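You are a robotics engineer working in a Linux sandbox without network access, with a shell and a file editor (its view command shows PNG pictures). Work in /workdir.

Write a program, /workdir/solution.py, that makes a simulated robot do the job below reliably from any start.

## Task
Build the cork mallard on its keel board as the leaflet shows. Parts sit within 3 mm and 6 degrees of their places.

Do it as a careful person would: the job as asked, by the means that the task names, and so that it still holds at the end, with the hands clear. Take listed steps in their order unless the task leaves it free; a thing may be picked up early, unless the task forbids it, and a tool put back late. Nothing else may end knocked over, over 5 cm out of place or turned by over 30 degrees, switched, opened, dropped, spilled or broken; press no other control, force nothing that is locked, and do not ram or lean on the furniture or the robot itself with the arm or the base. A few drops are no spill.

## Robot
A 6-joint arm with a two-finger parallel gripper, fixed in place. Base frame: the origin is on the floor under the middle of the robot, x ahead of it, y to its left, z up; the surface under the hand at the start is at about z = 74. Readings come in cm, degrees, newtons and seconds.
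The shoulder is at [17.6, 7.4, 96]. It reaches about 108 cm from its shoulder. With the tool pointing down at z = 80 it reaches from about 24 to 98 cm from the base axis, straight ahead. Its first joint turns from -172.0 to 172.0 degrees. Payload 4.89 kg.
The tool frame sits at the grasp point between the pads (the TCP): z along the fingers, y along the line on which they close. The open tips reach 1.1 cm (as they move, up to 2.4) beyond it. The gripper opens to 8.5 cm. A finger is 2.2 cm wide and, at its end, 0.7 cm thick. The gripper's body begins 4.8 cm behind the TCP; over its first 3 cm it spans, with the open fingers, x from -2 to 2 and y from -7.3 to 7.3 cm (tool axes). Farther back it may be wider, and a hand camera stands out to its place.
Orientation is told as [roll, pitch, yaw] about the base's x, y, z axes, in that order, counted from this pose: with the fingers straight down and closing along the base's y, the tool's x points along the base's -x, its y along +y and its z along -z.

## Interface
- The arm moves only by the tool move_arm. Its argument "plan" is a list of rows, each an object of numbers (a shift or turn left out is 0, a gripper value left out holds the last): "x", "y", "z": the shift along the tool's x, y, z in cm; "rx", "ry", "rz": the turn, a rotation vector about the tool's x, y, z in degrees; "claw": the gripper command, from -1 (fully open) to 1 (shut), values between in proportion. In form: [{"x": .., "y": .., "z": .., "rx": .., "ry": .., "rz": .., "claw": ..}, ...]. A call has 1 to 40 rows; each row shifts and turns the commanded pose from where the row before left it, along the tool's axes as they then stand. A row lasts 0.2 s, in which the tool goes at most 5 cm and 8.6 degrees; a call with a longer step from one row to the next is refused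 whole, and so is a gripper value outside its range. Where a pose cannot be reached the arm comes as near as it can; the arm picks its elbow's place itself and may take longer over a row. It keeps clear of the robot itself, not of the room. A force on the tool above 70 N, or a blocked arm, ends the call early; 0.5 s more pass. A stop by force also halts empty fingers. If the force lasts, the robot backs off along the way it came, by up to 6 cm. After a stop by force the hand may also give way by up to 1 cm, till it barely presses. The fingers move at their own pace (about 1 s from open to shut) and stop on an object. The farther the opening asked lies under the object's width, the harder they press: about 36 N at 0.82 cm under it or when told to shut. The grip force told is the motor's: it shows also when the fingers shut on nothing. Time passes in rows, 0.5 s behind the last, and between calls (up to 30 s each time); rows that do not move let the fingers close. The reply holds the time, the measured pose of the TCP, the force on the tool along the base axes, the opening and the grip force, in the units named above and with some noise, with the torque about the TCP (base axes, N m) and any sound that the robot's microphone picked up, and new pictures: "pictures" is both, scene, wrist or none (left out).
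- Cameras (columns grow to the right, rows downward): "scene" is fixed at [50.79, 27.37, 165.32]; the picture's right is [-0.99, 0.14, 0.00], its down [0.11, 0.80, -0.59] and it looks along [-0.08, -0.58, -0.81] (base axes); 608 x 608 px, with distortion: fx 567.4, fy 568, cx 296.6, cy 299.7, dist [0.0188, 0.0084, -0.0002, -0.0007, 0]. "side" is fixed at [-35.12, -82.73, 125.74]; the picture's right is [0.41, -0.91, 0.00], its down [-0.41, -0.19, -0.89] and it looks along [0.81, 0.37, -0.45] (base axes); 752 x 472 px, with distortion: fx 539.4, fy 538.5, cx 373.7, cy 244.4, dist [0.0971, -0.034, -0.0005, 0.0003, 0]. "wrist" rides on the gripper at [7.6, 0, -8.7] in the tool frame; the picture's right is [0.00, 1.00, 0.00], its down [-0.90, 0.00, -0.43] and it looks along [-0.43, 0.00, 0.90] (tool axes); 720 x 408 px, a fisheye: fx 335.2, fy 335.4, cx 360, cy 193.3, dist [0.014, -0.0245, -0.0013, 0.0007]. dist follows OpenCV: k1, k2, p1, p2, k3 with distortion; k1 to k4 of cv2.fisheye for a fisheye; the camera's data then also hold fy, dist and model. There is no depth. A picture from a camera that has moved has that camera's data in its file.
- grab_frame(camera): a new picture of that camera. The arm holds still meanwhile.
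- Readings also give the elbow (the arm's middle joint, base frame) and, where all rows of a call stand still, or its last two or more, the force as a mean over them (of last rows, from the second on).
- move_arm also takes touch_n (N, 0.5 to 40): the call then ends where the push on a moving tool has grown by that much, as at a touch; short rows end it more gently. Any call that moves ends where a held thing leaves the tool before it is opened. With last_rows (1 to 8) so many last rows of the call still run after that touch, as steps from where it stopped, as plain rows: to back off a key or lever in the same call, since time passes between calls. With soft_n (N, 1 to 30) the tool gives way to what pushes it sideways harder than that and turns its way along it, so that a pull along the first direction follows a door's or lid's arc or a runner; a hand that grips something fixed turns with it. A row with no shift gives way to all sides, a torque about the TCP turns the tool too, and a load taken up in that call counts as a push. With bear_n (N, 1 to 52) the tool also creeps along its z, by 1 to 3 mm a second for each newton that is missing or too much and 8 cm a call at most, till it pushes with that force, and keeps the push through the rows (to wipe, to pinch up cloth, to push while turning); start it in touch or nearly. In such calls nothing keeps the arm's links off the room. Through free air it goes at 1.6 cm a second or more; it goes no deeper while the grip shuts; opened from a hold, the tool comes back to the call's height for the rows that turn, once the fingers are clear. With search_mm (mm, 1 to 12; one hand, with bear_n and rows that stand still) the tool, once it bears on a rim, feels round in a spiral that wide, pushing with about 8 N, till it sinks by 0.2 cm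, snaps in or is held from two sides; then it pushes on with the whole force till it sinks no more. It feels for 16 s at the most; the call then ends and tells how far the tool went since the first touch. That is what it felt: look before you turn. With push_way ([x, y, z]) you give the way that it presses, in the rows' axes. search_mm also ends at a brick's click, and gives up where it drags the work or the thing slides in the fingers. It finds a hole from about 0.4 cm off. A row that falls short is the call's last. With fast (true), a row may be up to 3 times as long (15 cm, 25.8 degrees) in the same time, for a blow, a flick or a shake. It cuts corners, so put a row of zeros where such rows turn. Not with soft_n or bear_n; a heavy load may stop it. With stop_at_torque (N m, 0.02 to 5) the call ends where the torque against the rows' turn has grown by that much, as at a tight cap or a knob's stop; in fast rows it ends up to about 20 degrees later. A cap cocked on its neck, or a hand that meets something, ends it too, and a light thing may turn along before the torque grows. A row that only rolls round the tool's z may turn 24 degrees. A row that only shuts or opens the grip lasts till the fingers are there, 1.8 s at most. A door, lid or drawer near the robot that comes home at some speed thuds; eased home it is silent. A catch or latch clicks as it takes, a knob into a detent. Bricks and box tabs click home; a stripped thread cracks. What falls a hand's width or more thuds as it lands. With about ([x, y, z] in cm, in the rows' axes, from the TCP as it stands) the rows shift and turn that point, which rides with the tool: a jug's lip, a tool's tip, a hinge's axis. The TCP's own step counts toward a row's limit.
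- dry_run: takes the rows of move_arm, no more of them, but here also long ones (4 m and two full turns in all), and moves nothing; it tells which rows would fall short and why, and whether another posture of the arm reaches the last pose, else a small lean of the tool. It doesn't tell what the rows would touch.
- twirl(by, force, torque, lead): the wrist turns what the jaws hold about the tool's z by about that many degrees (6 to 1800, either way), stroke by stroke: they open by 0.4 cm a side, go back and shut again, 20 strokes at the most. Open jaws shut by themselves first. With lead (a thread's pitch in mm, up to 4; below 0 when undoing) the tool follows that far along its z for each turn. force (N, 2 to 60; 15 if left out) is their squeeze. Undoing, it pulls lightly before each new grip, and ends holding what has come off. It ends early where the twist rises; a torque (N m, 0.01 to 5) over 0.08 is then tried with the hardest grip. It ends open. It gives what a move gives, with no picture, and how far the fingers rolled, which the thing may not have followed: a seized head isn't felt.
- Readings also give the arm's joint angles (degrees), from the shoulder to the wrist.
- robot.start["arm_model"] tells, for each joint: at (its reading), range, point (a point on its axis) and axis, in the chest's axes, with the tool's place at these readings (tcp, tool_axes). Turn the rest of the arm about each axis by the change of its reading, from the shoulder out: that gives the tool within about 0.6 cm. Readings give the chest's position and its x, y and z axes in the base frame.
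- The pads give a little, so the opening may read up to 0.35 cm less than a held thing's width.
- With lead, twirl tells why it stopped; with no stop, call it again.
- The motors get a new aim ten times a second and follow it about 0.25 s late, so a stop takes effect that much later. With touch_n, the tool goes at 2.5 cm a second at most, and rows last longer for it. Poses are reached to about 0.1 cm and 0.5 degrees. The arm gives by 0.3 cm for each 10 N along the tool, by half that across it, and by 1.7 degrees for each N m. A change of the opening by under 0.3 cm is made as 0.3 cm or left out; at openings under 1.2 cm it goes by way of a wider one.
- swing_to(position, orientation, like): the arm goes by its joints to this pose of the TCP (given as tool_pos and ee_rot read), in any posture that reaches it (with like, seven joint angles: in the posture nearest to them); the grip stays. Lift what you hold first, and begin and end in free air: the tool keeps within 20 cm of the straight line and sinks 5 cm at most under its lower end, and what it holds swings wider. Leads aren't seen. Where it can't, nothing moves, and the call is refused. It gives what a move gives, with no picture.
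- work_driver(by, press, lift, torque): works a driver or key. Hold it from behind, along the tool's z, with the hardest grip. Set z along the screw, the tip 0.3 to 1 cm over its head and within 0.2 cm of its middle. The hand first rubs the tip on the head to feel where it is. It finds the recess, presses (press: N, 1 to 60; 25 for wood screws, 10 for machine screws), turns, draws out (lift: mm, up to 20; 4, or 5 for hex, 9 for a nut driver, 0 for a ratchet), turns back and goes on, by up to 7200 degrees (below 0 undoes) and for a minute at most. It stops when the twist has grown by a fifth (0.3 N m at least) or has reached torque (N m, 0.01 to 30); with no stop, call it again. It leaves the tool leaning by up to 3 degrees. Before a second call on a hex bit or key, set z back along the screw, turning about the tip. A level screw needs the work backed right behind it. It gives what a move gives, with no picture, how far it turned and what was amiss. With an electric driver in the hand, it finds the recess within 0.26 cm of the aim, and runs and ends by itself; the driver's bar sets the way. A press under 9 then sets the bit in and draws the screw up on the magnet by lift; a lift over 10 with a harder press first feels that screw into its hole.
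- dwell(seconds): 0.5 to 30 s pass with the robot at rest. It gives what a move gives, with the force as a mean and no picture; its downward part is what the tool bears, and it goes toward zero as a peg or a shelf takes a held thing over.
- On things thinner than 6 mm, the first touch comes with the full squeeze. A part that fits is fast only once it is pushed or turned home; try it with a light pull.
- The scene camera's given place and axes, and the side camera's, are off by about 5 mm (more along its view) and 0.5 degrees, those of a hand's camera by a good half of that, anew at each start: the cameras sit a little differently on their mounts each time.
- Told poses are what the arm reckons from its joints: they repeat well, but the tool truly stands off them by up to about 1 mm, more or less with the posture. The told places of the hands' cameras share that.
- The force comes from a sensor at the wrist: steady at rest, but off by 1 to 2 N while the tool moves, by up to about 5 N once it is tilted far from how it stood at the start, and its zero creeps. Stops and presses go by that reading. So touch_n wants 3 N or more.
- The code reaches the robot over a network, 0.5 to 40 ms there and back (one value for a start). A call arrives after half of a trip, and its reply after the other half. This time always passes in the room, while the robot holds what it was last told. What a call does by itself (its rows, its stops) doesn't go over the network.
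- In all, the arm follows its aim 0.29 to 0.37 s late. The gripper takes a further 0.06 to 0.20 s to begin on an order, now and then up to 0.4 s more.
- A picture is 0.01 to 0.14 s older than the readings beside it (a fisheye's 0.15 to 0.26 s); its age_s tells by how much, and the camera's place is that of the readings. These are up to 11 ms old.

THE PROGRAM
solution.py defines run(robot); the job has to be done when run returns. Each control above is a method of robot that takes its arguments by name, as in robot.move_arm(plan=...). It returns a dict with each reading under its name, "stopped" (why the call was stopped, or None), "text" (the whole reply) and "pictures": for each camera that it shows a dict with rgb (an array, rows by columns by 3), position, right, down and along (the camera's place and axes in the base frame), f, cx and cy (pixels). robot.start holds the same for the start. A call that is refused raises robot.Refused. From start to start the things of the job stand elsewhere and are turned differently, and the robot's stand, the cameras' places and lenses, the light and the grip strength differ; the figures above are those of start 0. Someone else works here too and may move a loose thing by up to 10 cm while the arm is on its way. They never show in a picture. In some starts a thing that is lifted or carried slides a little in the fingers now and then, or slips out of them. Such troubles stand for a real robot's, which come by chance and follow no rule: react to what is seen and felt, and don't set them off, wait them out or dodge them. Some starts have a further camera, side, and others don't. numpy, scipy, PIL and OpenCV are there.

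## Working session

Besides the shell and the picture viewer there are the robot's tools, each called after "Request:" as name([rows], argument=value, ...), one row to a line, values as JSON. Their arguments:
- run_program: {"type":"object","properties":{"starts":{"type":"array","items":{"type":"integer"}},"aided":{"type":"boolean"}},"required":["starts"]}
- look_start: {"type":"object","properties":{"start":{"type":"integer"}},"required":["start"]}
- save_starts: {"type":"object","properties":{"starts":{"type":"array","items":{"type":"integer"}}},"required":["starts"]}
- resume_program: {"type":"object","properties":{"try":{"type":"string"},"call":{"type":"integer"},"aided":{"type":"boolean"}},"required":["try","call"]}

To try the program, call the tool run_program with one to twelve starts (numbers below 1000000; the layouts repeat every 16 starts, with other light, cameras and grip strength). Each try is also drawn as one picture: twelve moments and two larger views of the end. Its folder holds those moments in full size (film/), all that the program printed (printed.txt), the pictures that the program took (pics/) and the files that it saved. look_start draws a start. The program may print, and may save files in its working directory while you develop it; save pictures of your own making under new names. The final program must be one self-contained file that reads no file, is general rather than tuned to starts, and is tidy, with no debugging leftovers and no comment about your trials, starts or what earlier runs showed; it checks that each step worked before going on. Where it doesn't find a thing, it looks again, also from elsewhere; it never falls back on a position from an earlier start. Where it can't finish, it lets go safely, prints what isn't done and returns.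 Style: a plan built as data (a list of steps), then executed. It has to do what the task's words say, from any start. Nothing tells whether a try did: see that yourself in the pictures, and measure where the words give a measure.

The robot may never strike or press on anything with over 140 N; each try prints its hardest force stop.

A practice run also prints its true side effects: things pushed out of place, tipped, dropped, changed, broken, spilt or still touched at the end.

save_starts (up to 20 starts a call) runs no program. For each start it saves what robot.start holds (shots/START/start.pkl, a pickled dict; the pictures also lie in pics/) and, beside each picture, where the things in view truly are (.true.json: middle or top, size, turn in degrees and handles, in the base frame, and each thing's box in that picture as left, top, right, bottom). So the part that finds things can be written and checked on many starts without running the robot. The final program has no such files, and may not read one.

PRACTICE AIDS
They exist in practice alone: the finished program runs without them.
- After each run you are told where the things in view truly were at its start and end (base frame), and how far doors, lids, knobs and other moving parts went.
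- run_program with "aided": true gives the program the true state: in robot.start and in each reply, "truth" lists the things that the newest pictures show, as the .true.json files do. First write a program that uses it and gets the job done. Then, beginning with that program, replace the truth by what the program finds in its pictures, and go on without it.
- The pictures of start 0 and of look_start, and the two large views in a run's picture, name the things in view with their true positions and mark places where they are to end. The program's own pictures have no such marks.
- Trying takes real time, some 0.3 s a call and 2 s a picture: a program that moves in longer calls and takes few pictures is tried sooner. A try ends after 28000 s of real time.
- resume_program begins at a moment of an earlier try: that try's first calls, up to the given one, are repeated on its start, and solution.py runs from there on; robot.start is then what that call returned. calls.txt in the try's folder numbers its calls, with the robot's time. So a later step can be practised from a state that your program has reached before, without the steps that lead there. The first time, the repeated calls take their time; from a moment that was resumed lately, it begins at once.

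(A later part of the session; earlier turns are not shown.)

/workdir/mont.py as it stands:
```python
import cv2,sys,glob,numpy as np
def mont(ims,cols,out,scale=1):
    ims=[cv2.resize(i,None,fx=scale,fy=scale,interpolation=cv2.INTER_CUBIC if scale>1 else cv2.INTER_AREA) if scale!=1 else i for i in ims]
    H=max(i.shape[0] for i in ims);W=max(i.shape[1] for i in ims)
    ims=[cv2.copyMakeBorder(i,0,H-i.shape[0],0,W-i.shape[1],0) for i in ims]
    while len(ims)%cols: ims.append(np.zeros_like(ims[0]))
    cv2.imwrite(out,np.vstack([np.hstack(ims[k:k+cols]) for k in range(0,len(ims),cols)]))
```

View /workdir/v/m.png

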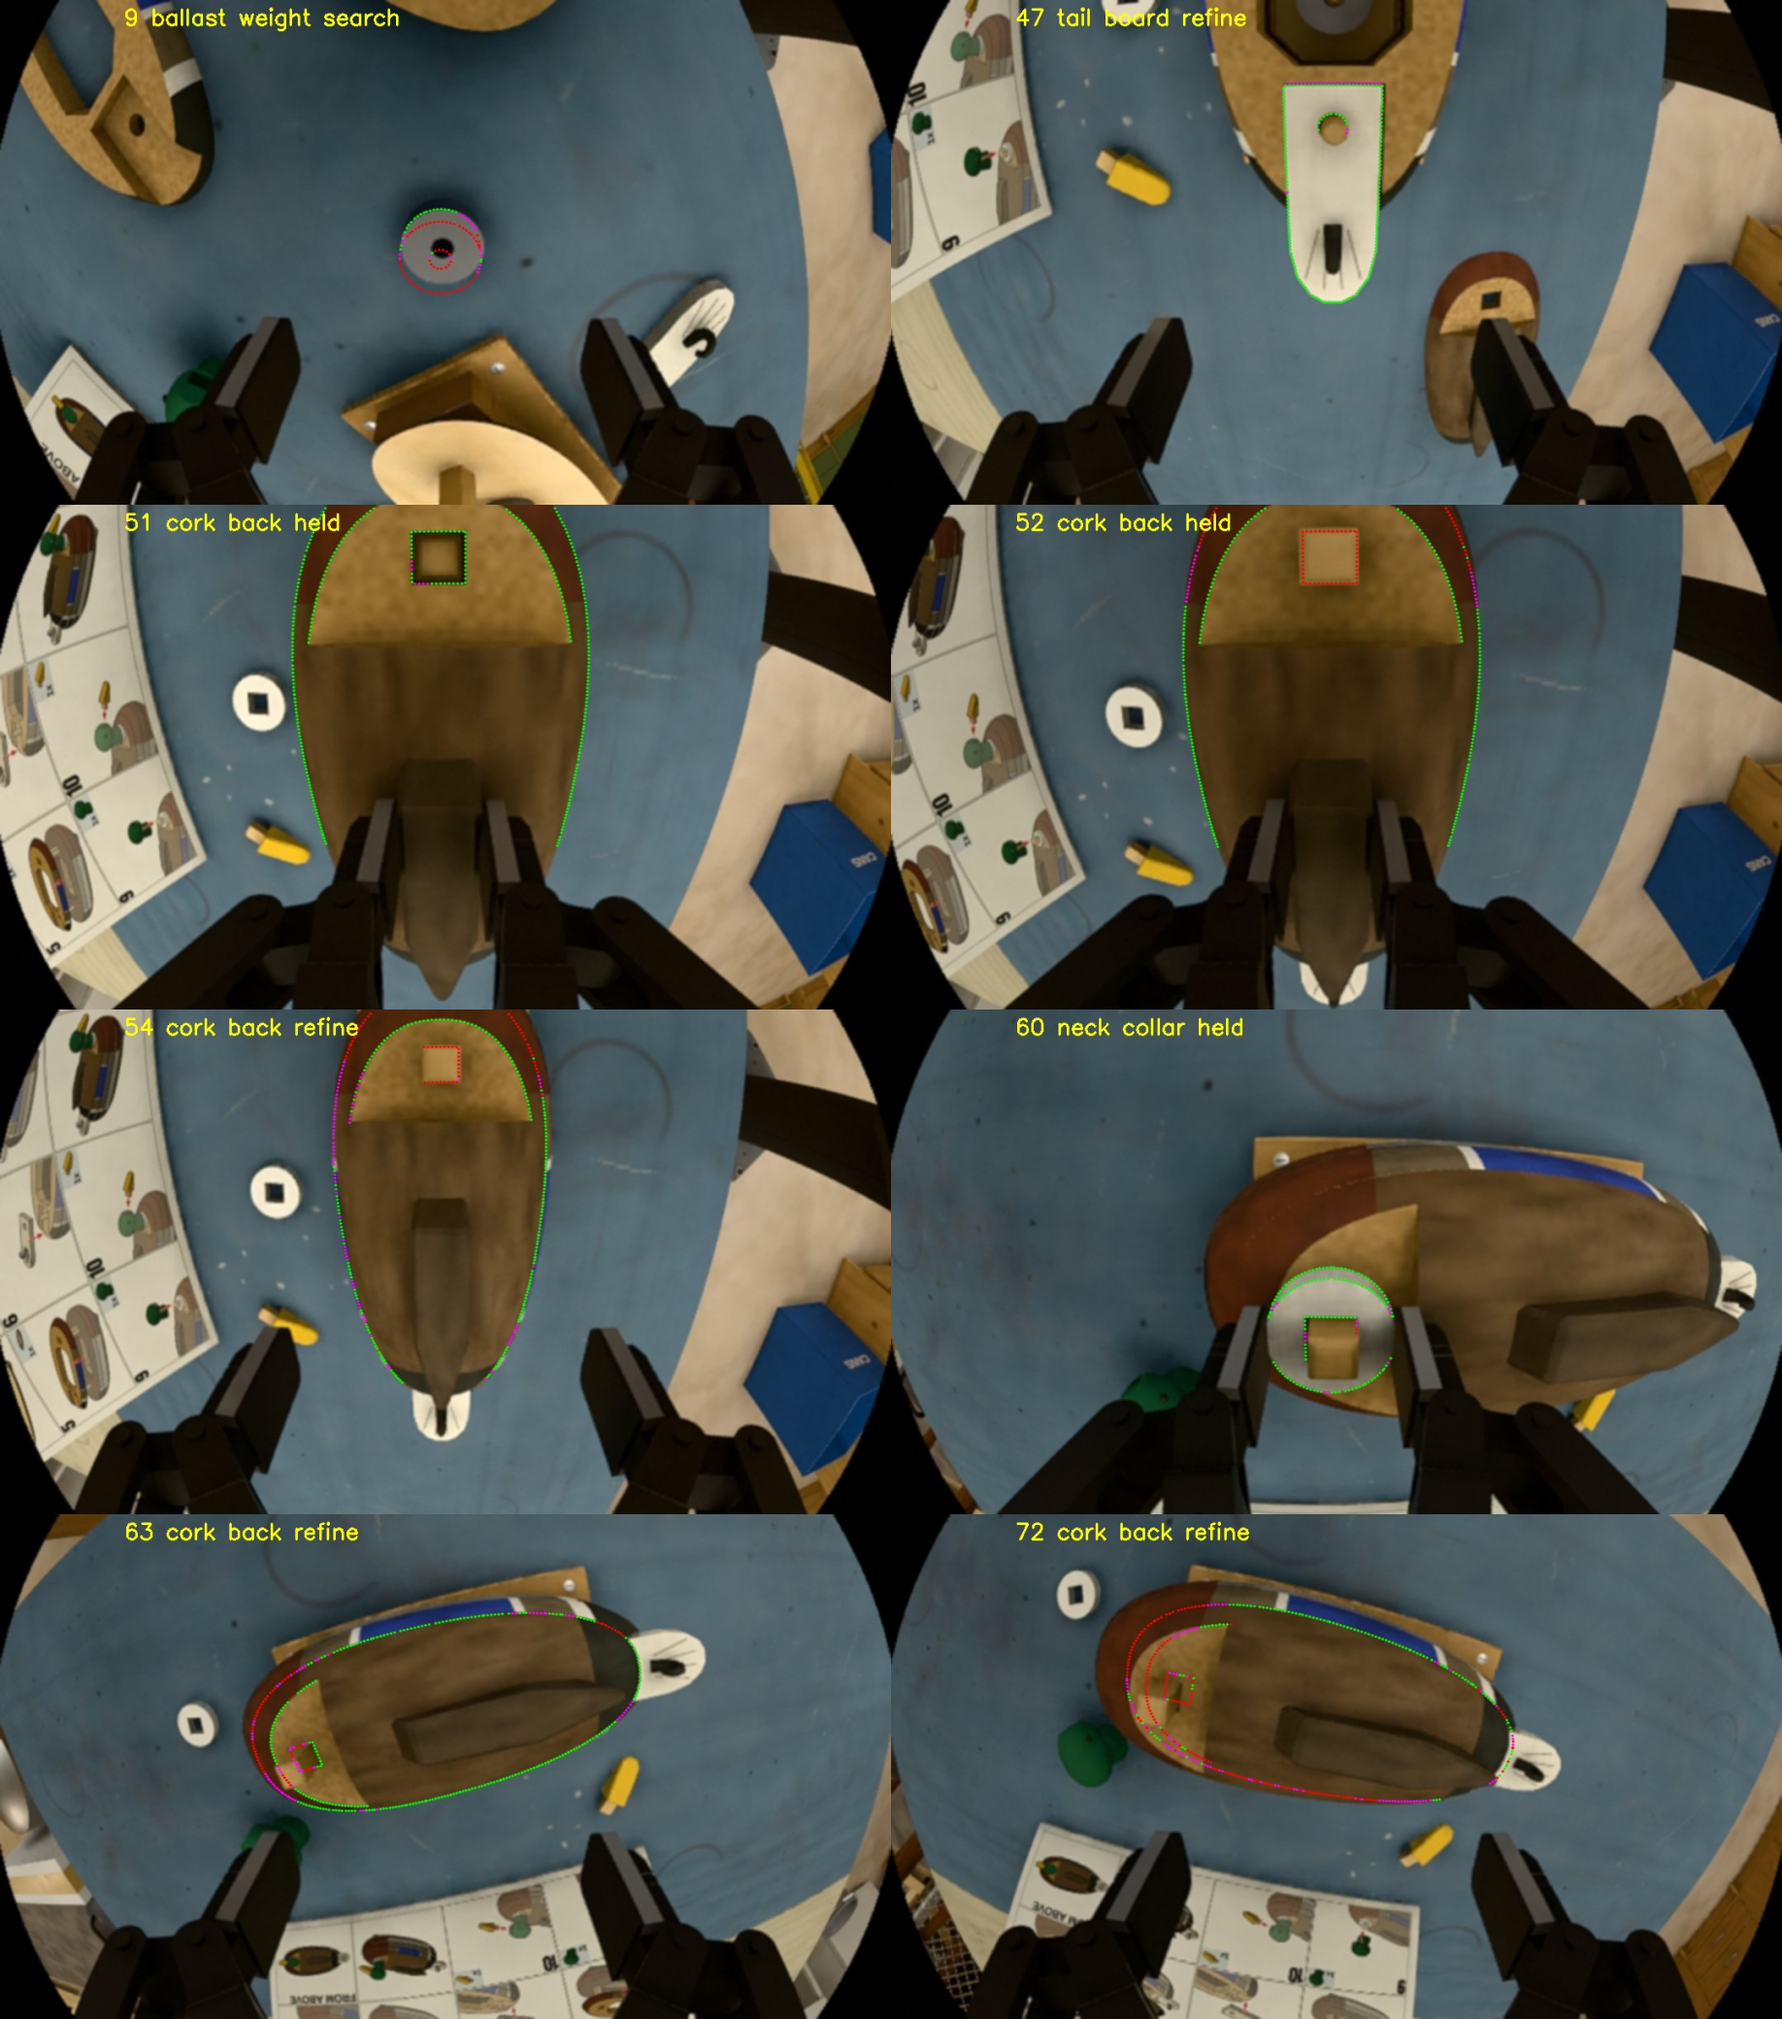

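```bash
cd /workdir && grep -v "^      m" runs/010_start0/printed.txt | grep -v "free=False views=[38]" | cut -c1-200 | head -190
```

```text
    search leaflet free=False views=1 0.2s ['q0.68 [ 77.59 -63.3   87.59] yaw-140 tilt0', 'q0.26 [ 68.38 -84.45  87.59] yaw-74 tilt0', 'q0.13 [ 91.08 -63.42  87.59] yaw111 tilt0', 'q0.08 [  2.63 -95.4
    search keel board free=False views=1 0.2s ['q0.84 [ 55.1  -43.35  82.17] yaw-135 tilt0', 'q0.24 [ 66.62 -83.6   82.17] yaw-71 tilt0', 'q0.21 [ 89.78 -53.16  82.17] yaw-17 tilt0'] 
    refine leaflet q0.76 colour0.72 mid[2.89 0.46 0.  ] [2.89 0.46 0.  ] [ 0.  0. -0.] o1
    keel [ 53.18 -44.49  78.8 ] [  -0.    -0.  -134.9] 0.95 [-0.04  0.04  0.25 -0.03  0.18 -0.09]
    keel [ 53.18 -44.49  78.25] [  -0.   -0. -135.] 0.94 [-0.08 -0.17  0.74  0.02  0.25  0.05]
    refine leaflet q0.83 colour0.87 mid[-0.12 -0.54  0.  ] [-0.09 -0.54  0.  ] [0.  0.  0.2] o2
== ballast weight cpu 13
    fitting_grasp 0.6s cost0.00 lean0 [ 62.92 -28.47  76.62] grip [-0.    0.    2.57] [-0. -0. -0.]
    search ballast weight free=False views=1 0.0s ['q0.85 [ 62.93 -28.47  74.74] yaw60 tilt0'] [3]
    fitting_grasp 0.7s cost0.00 lean0 [ 62.93 -28.47  76.62] grip [ 0.   -0.    2.57] [ -0.  -0. -15.]
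    held s0.82/0.82 change [-0.03 -0.09  0.04] [-0.2  0.1  0.1]  o4
    held s0.76/0.76 change [0.07 0.01 0.03] [-0.2 -0.3  0.3] seat [-0.01 -0.12  3.09] [-0.4 -0.1  0.3] o5
    held s0.88/0.88 change [-0.03  0.   -0.03] [0.2 1.1 0.1] seat [-0.02  0.09  1.13] [0.2 1.1 0. ] o6
    held s0.00/0.00 change [0. 0. 0.] [-0.  0.  0.] seat [-0.02 -0.05  0.05] [-0.4 -0.1  0. ] o7
ballast weight: it can't be made out in the fingers
== ballast weight cpu 15
    landing 10.0s cost0.57 lean1 [ 42.97 -62.07  76.6 ] 
    refine keel board q0.85 colour0.84 mid[0.03 0.07 0.  ] [0.03 0.07 0.  ] [0. 0. 0.] o8
    fitting_grasp 0.7s cost0.00 lean0 [ 37.08 -39.23  76.62] grip [ 0.   -0.    2.57] [  0.  -0. 105.]
    search ballast weight free=False views=1 0.1s ['q0.86 [ 37.04 -39.23  74.74] yaw-0 tilt0', 'q0.12 [ 32.15 -30.52  74.74] yaw148 tilt0'] [9]
    fitting_grasp 0.7s cost0.00 lean0 [ 37.04 -39.23  76.62] grip [0.   0.   2.57] [  -0.   -0. -150.]
    held s0.90/0.90 change [ 0.1  -0.07  0.06] [ 0.1 -0.4 -0.2]  o10
ballast weight: it slipped from the fingers
== ballast weight cpu 28
    refine ballast weight q0.00 colour0.00 mid[ 0.03  0.05 -0.05] [ 0.03  0.05 -0.05] [-0.1 -0.  -0. ] o11
    search ballast weight free=True views=3 0.8s ['q0.86 [ 37.42 -39.74  74.74] yaw2 tilt0', 'q0.81 [ 43.1  -62.22  74.74] yaw-146 tilt0', 'q0.74 [ 43.1  -62.19  74.76] yaw-150 tilt0'] [12, 13, 14]
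    fitting_grasp 0.7s cost0.00 lean0 [ 37.42 -39.74  76.62] grip [0.   0.   2.57] [ 0. -0. 30.]
    search ballast weight free=False views=1 0.1s ['q0.25 [ 37.81 -39.43  74.74] yaw14 tilt0', 'q0.18 [ 27.82 -34.39  74.74] yaw-175 tilt0'] [15]
    refine ballast weight q0.00 colour0.00 mid[ 0.06  0.06 -0.07] [ 0.06  0.06 -0.07] [ 0.2  0.1 -0. ] o16
    search ballast weight free=True views=3 0.8s ['q0.84 [ 37.41 -39.75  74.74] yaw-165 tilt0', 'q0.81 [ 43.1  -62.22  74.74] yaw-64 tilt0', 'q0.77 [ 43.11 -62.23  74.73] yaw-50 tilt0'] [17, 18, 19]
    fitting_grasp 0.6s cost0.00 lean0 [ 37.41 -39.75  76.62] grip [0.   0.   2.57] [ 0. -0. 15.]
    search ballast weight free=False views=1 0.0s ['q0.86 [ 37.39 -39.73  74.74] yaw-121 tilt0'] [20]
    fitting_grasp 0.6s cost0.00 lean0 [ 37.39 -39.73  76.62] grip [ 0.   -0.    2.57] [ -0.  -0. -30.]
    held s0.90/0.90 change [-0.02  0.05  0.02] [ 0.3  0.2 -0.5]  o21
    held s0.83/0.83 change [0.03 0.01 0.  ] [-0.2 -0.1 -0.4] seat [-0.03  0.02  3.06] [-0.  -0.3 -0.7] o22
    held s0.80/0.80 change [-0.04  0.    0.01] [ 0.1  0.2 -0.4] seat [-0.05  0.05  1.19] [ 0.1 -0.1 -0.6] o23
    held s0.84/0.84 change [ 0.05  0.02 -0.01] [ 0.1  0.  -0.3] seat [-0.03  0.03  0.07] [ 0.   0.4 -0.4] o24
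    refine ballast weight q0.79 colour0.85 mid[-0.05  0.02  0.04] [-0.05  0.02  0.04] [ 0.1  0.2 -0.6] o25
ballast weight: in its place
== ballast weight cpu 40
    fitting_grasp 0.5s cost0.00 lean0 [ 43.1  -62.22  76.62] grip [-0.   -0.    2.57] [ 0. -0. 75.]
    search ballast weight free=False views=1 0.0s ['q0.85 [ 43.09 -62.19  74.74] yaw-1 tilt0'] [26]
    fitting_grasp 0.5s cost0.00 lean0 [ 43.09 -62.19  76.62] grip [0.   0.   2.57] [  -0.   -0. -150.]
    held s0.88/0.88 change [0.04 0.01 0.07] [ 0.3 -0.2 -0.7]  o27
    held s0.89/0.89 change [-0.01 -0.01 -0.02] [-0.5 -0.1 -0.2] seat [-0.01 -0.02  3.  ] [-0.3 -0.2 -0. ] o28
    held s0.89/0.89 change [ 0.01  0.   -0.  ] [ 0.3 -0.1 -0.2] seat [0.03 0.07 1.17] [-0.  -0.3 -0.2] o29
    held s0.89/0.89 change [-0.02 -0.03 -0.01] [-0.1 -0.1 -0.4] seat [0.02 0.   0.06] [ 0.   0.  -0.6] o30
    refine ballast weight q0.80 colour0.85 mid[ 0.01 -0.01  0.04] [ 0.01 -0.01  0.04] [-0.  -0.2 -0.8] o31
ballast weight: in its place
== tan cork ring cpu 42
    fitting_grasp 0.0s cost0.00 lean0 [ 20.89 -60.25  76.72] grip [-0.    4.2   2.67] [  0.  -0. 180.]
    search tan cork ring free=False views=1 0.2s ['q0.89 [ 17.7  -57.47  74.95] yaw-135 tilt0', 'q0.08 [ 26.57 -60.13  74.95] yaw-111 tilt0'] [32]
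    fitting_grasp 0.0s cost0.00 lean0 [ 20.82 -60.29  76.72] grip [-0.    4.2   2.67] [  0.  -0. 180.]
    held s0.97/0.97 change [-0.02  0.02  0.01] [ 0.3 -0.1 -0.2]  o33
    held s0.88/0.88 change [-0.01  0.07 -0.04] [ 0.5  0.  -0.3] seat [-0.08  0.01  9.79] [ 0.2 -0.  -0.4] o34
    held s0.91/0.91 change [ 0.01 -0.02  0.02] [ 0.  0. -0.] seat [-0.04  0.04  7.98] [0.4 0.  0.1] o35
    held s0.91/0.91 change [-0.01  0.   -0.02] [ 0.1 -0.1  0. ] seat [-0.03  0.05  5.52] [ 0.1 -0.3  0.1] o36
    held s0.96/0.96 change [-0.02  0.02  0.01] [ 0.2  0.1 -0.1] seat [0.01 0.01 0.03] [ 0.1  0.1 -0.2] o37
    refine tan cork ring q0.71 colour0.54 mid[ 0.03  0.02 -0.02] [ 0.03  0.02 -0.02] [ 0.   0.  -0.2] o38
tan cork ring: in its place
== dark cork ring cpu 44
    fitting_grasp 0.0s cost0.00 lean0 [ 82.68 -29.15  76.72] grip [0.5  4.2  2.67] [  0.  -0. 180.]
    search dark cork ring free=False views=1 0.1s ['q0.89 [ 79.85 -26.07  74.93] yaw-133 tilt0'] [39]
    fitting_grasp 0.0s cost0.00 lean0 [ 82.71 -29.15  76.72] grip [0.5  4.2  2.67] [  0.  -0. 180.]
    held s0.95/0.95 change [ 0.02 -0.06  0.01] [ 0.1 -0.   0.1]  o40
dark cork ring: it slipped from the fingers
== dark cork ring cpu 44
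    refine dark cork ring q0.00 colour0.00 mid[-0.04  0.03 -0.01] [-0.04  0.04 -0.01] [ 0.2 -0.1 -0.4] o41
    search dark cork ring free=True views=3 0.7s ['q0.91 [ 80.27 -26.49  74.93] yaw-134 tilt0'] [42, 43, 44]
    fitting_grasp 0.0s cost0.00 lean0 [ 83.09 -29.62  76.72] grip [0.5  4.2  2.67] [  0.  -0. 180.]
    search dark cork ring free=False views=1 0.1s ['q0.89 [ 80.22 -26.5   74.93] yaw-134 tilt0'] [45]
    fitting_grasp 0.0s cost0.00 lean0 [ 83.04 -29.62  76.72] grip [0.5  4.2  2.67] [  0.  -0. 180.]
    held s0.95/0.95 change [ 0.03  0.02 -0.01] [ 0.1  0.  -0.2]  o46
dark cork ring: it slipped from the fingers
== dark cork ring cpu 49
    refine dark cork ring q0.00 colour0.00 mid[-0.09  0.03  0.03] [-0.09  0.04  0.03] [ 0.1  0.1 -0.3] o47
    search dark cork ring free=True views=3 0.6s ['q0.91 [ 80.27 -26.57  74.93] yaw-135 tilt0'] [48, 49, 50]
    fitting_grasp 0.0s cost0.00 lean0 [ 83.05 -29.73  76.72] grip [0.5  4.2  2.67] [  0.   0. 180.]
    search dark cork ring free=False views=1 0.1s ['q0.90 [ 80.26 -26.58  74.93] yaw-134 tilt0'] [51]
    fitting_grasp 0.0s cost0.00 lean0 [ 83.05 -29.74  76.72] grip [0.5  4.2  2.67] [  0.  -0. 180.]
    held s0.95/0.95 change [0.01 0.03 0.  ] [ 0.1 -0.  -0. ]  o52
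dark cork ring: it slipped from the fingers
== dark cork ring cpu 54
    refine dark cork ring q0.00 colour0.00 mid[-0.12  0.    0.04] [-0.12  0.01  0.04] [ 0.6  0.2 -0.6] o53
    search dark cork ring free=True views=3 0.7s ['q0.91 [ 80.71 -26.99  74.93] yaw-133 tilt0'] [54, 55, 56]
    fitting_grasp 0.0s cost0.00 lean0 [ 83.57 -30.09  76.72] grip [0.5  4.2  2.67] [  0.  -0. 180.]
    search dark cork ring free=False views=1 0.2s ['q0.90 [ 80.72 -27.    74.93] yaw-133 tilt0'] [57]
    fitting_grasp 0.0s cost0.00 lean0 [ 83.57 -30.09  76.72] grip [0.5  4.2  2.67] [  0.  -0. 180.]
    held s0.96/0.96 change [ 0.   -0.05 -0.02] [ 0.1 -0.   0.1]  o58
    held s0.84/0.84 change [0.01 0.02 0.  ] [-0.2  0.   0. ] seat [0.01 0.05 8.15] [-0.1 -0.1 -0. ] o59
    held s0.79/0.79 change [-0.   -0.02 -0.02] [ 0.1  0.  -0. ] seat [0.07 0.01 6.27] [ 0.4  0.2 -0. ] o60
    held s0.75/0.75 change [0.02 0.01 0.  ] [-0.1 -0.   0. ] seat [0.03 0.05 3.84] [-0.1 -0.1  0. ] o61
    held s0.75/0.75 change [0.   0.02 0.02] [ 0.1 -0.1  0.1] seat [-0.    0.03  0.04] [-0.  -0.1  0.1] o62
    refine dark cork ring q0.55 colour0.53 mid[0.01 0.05 0.06] [0.01 0.05 0.06] [ 0.  -0.1  0.1] o63
dark cork ring: in its place
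== notched cork ring cpu 59
    fitting_grasp 0.0s cost0.00 lean0 [ 31.13 -75.64  76.74] grip [0.5  4.05 2.69] [  0.  -0. 180.]
    search notched cork ring free=False views=1 0.1s ['q0.83 [ 33.18 -72.22  74.93] yaw154 tilt0'] [64]
    fitting_grasp 0.0s cost0.00 lean0 [ 31.08 -75.69  76.74] grip [0.5  4.05 2.69] [  0.  -0. 180.]
    held s0.92/0.92 change [0.01 0.06 0.02] [ 0.4  0.2 -0.1]  o65
    held s0.93/0.93 change [ 0.03 -0.02  0.02] [ 0.1  0.1 -0. ] seat [0.06 0.02 6.39] [-0.   0.1 -0. ] o66
    held s0.92/0.92 change [-0.04  0.02 -0.05] [-0.  0. -0.] seat [-0.    0.04  4.52] [-0.   0.1 -0. ] o67
    held s0.91/0.91 change [0.01 0.02 0.02] [-0.  -0.1 -0. ] seat [0.03 0.07 2.05] [-0.   0.  -0.1] o68
    held s0.89/0.89 change [ 0.03 -0.01  0.02] [ 0.1 -0.1  0.1] seat [0.08 0.05 0.1 ] [ 0.1 -0.   0.1] o69
    refine notched cork ring q0.67 colour0.55 mid[0.06 0.04 0.02] [0.06 0.05 0.02] [ 0.7 -0.3  0.1] o70
notched cork ring: in its place
== tail board cpu 60
    fitting_grasp 0.0s cost0.00 lean0 [ 45.2  -30.96  76.55] grip [-4.9  0.   2.5] [  0.  -0. 180.]
    search tail board free=False views=1 0.1s ['q0.85 [ 47.03 -31.12  75.55] yaw-7 tilt0', 'q0.46 [ 48.76 -31.33  75.55] yaw173 tilt0'] [71]
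    fitting_grasp 0.0s cost0.00 lean0 [ 45.23 -30.91  76.55] grip [-4.9 -0.   2.5] [  0.  -0. 180.]
    held s0.86/0.86 change [ 0.02 -0.04  0.  ] [ 0.3 -0.4  0.4]  o72
    held s0.93/0.93 change [ 0.02  0.01 -0.01] [-0.1  0.1 -0.1] seat [0.03 0.03 3.19] [-0.  -0.1 -0.1] o73
    held s0.95/0.95 change [ 0.01 -0.02 -0.01] [0.1 0.  0. ] seat [0.03 0.01 1.3 ] [ 0.  -0.1 -0. ] o74
    held s0.79/0.79 change [-0.   -0.01 -0.01] [-0.2 -0.1 -0.4] seat [-0.01  0.02  0.03] [-0.3  0.2 -0. ] o75
    refine tail board q0.55 colour0.38 mid[ 0.    0.03 -0.01] [-0.01  0.02 -0.03] [-0.2  0.5 -0. ] o76
tail board: in its place
== cork back cpu 62
    fitting_grasp 0.0s cost0.00 lean0 [ 64.08 -13.25  78.75] grip [0.3  0.   4.69] [  0.  -0. 180.]
    search cork back free=False views=1 0.1s ['q0.79 [ 64.1  -13.19  75.8 ] yaw-128 tilt0', 'q0.07 [66.81 -8.3  75.8 ] yaw-126 tilt0'] [77]
    fitting_grasp 0.0s cost0.00 lean0 [ 64.04 -13.27  78.75] grip [ 0.3  -0.    4.69] [  0.  -0. 180.]
    held s0.97/0.97 change [-0.   -0.03  0.03] [0.2 0.8 0.1]  o78
    held s0.96/0.96 change [ 0.04  0.02 -0.02] [0.1 0.2 0. ] seat [0.12 0.07 4.64] [0.2 0.1 0.4] o79
    held s0.97/0.97 change [-0.02 -0.01  0.01] [-0.1 -0.1 -0. ] seat [-0.05 -0.03  2.8 ] [ 0.1  0.  -0.1] o80
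    held s0.72/0.72 change [-0.01 -0.04 -0.01] [ 0.3 -0.7  0.2] seat [-0.06 -0.04  0.41] [ 0.4 -0.7  0. ] o81
    held s0.74/0.74 change [0.03 0.04 0.01] [-0.9  1.3 -0.4] seat [0.07 0.06 0.1 ] [-0.8  1.4 -0.6] o82
    held s0.67/0.67 change [-0.1  -0.01  0.02] [1.3 0.1 0.3] seat [-0.08 -0.02  0.15] [1.5 0.2 0.3] o83
    refine cork back q0.68 colour0.66 mid[-0.07 -0.06  0.07] [-0.08 -0.    0.07] [1.9 0.3 0.4] o84
cork back: in its place
== neck collar cpu 63
    fitting_grasp 0.1s cost0.00 lean0 [ 71.03 -42.54  76.51] grip [ 0.   -0.    2.46] [  0.  -0. 180.]
    search neck collar free=False views=1 0.1s ['q0.85 [ 71.01 -42.56  74.51] yaw28 tilt0'] [85]
    fitting_grasp 0.1s cost0.00 lean0 [ 71.01 -42.56  76.51] grip [-0.   -0.    2.46] [ 0. -0. 90.]
    held s0.95/0.95 change [-0.06  0.04 -0.04] [ 0.  -0.1  0. ]  o86
    held s0.84/0.84 change [0.02 0.01 0.08] [0.1 0.  0.2] seat [ 0.06 -0.08  3.81] [0.1 0.1 0.5] o87
    held s0.85/0.85 change [-0.01 -0.03 -0.  ] [-0.  -0.1 -0. ] seat [ 0.04 -0.05  1.94] [-0.2 -0.2 -0. ] o88
    held s0.68/0.68 change [ 0.01 -0.   -0.03] [ 0.1 -0.1  0.1] seat [-0.02  0.02  0.03] [0.3 0.  0.1] o89
    refine neck collar q0.82 colour0.79 mid[0.03 0.05 0.02] [0.03 0.05 0.02] [0.2 0.1 0. ] o90
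neck collar: in its place
== mallard head cpu 64
    fitting_grasp 0.0s cost0.00 lean0 [ 68.84 -50.6   78.91] grip [ 1.   -0.    4.86] [  0.  -0. 180.]
    search mallard head free=False views=1 0.1s ['q0.77 [ 68.58 -50.93  77.03] yaw54 tilt0'] [91]
    fitting_grasp 0.0s cost0.00 lean0 [ 68.77 -50.67  78.91] grip [ 1.   -0.    4.86] [  0.  -0. 180.]
    held s0.68/0.68 change [0.15 0.03 0.06] [ 0.1 -1.2 -0.2]  o92
    held s0.64/0.64 change [-0.02 -0.01 -0.  ] [ 0.3  0.5 -0.3] seat [ 0.11 -0.04  2.8 ] [ 0.2  0.3 -0.4] o93
    held s0.71/0.71 change [ 0.2  -0.02 -0.02] [-0.2 -2.5  0.2] seat [0.16 0.02 1.06] [-0.2 -2.6  0.3] o94
    held s0.71/0.71 change [ 0.09  0.07 -0.02] [ 0.5 -1.8 -0.4] seat [0.1  0.04 0.1 ] [ 0.8 -1.8 -0.7] o95
    refine mallard head q0.74 colour0.90 mid[-0.08 -0.    0.05] [-0.03  0.04  0.04] [ 0.6 -1.  -0.5] o96
mallard head: in its place
== bill cpu 65
    fitting_grasp 0.0s cost0.00 lean0 [ 55.62 -63.14  76.64] grip [ 1.6  -0.    2.71] [  0.  -0. 180.]
    search bill free=False views=1 0.1s ['q0.80 [ 55.85 -62.74  74.9 ] yaw-139 tilt0'] [97]
    fitting_grasp 0.0s cost0.00 lean0 [ 55.56 -62.99  76.64] grip [ 1.6  -0.    2.71] [  0.  -0. 180.]
    held s0.77/0.77 change [-0.03 -0.05  0.02] [-0.1  1.1 -0.7]  o98
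    held s0.71/0.71 change [-0.03  0.03  0.02] [-0.2  0.6  0. ] seat [ 2.81 -0.02  0.02] [-0.2  0.3 -0.1] o99
    held s0.88/0.88 change [ 0.04 -0.04 -0.07] [ 0.3 -1.7  0.1] seat [ 1.07 -0.09 -0.03] [ 0.4 -1.8 -0. ] o100
    held s0.82/0.82 change [0.03 0.   0.02] [-0.1 -0.7  0.7] seat [-0.11 -0.02 -0.01] [ 0.  -1.   0.7] o101
    refine bill q0.77 colour0.76 mid[ 0.    0.03 -0.05] [ 0.02  0.02 -0.07] [-0.  -0.9  0.4] o102
bill: in its place
The mallard is built.
KEEL 53.18 -44.49 78.25 -135.04 clock 687.2 cpu 66
```

```bash
cd /workdir && python - <<'EOF'
import cv2
from mont import mont
ims=[cv2.imread(f'runs/010_start0/o{n:03d}.jpg')[190:560,330:750] for n in (7,91,92,93,94,95,96,98,99,100,101,102)]
mont(ims,4,'v/m.png',1.1)
EOF
grep -h -E "^== |hover" runs/00[3467]_start[013]/printed.txt | cut -c1-100 | paste - - | head -60
```

```text
== ballast weight	 hover [-0.12 -0.04  0.  ] [ 0.1  1.2 -0.1] 0.14278168797135232
== ballast weight	 hover [ 0.03 -0.   -0.02] [-0.2 -0.1 -0.4] 0.7346058704117034
== tan cork ring	 hover [ 0.01  0.03 -0.04] [0.1 0.  0. ] 0.8891242669668346
== dark cork ring	 hover [ 0.01  0.04 -0.05] [-1.5  0.  -0.1] 0.7964584483044213
== notched cork ring	 hover [ 0.01 -0.06 -0.06] [ 0.7 -1.2 -0.2] 0.0959577751442547
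== tail board	 hover [ 0.01 -0.03 -0.39] [ 0.   4.3 -0.5] 0.9331657090844708
== cork back	 hover [-0.24 -0.04 -0.15] [-0.3  2.   0.4] 0.9638788655156804
== neck collar	 hover [0.06 0.01 0.  ] [-0.   0.1 -0. ] 0.016870519708274957
== mallard head	 hover [ 0.02  0.03 -0.  ] [-0.5  0.1 -0. ] 0.11583020390806714
== bill	 hover [ 0.03 -0.01  0.01] [ 0.  -0.5  0.1] 0.7381440700602234
== ballast weight	 hover [ 0.02 -0.   -0.01] [-0.1  0.  -0.2] 0.7518716898864539
== ballast weight	 hover [-0.03 -0.04  0.01] [-0.2 -0.  -0.4] 0.6619083030842493
== tan cork ring	 hover [-0.01 -0.02 -0.06] [ 0.7 -0.  -0.2] 0.870461696346491
== dark cork ring	 hover [ 0.03 -0.03 -0.02] [-0.3 -0.2  0.2] 0.7926624020842695
== notched cork ring	 hover [-0.03  0.04  0.01] [-0.  -0.1 -0.1] 0.852547540725041
== tail board	 hover [ 0.02 -0.04 -0.02] [-0.5  0.  -0. ] 0.8620172150350934
== cork back	 hover [ 0.02  0.   -0.01] [ 0.  -0.1  0. ] 0.9565867545077563
== neck collar	 hover [-0.01 -0.01 -0.02] [ 0.1 -0.1 -0. ] 0.9402373527651813
== mallard head	 hover [ 0.12 -0.03 -0.01] [ 0.1 -0.8  0.3] 0.7003052736562261
== bill	
```

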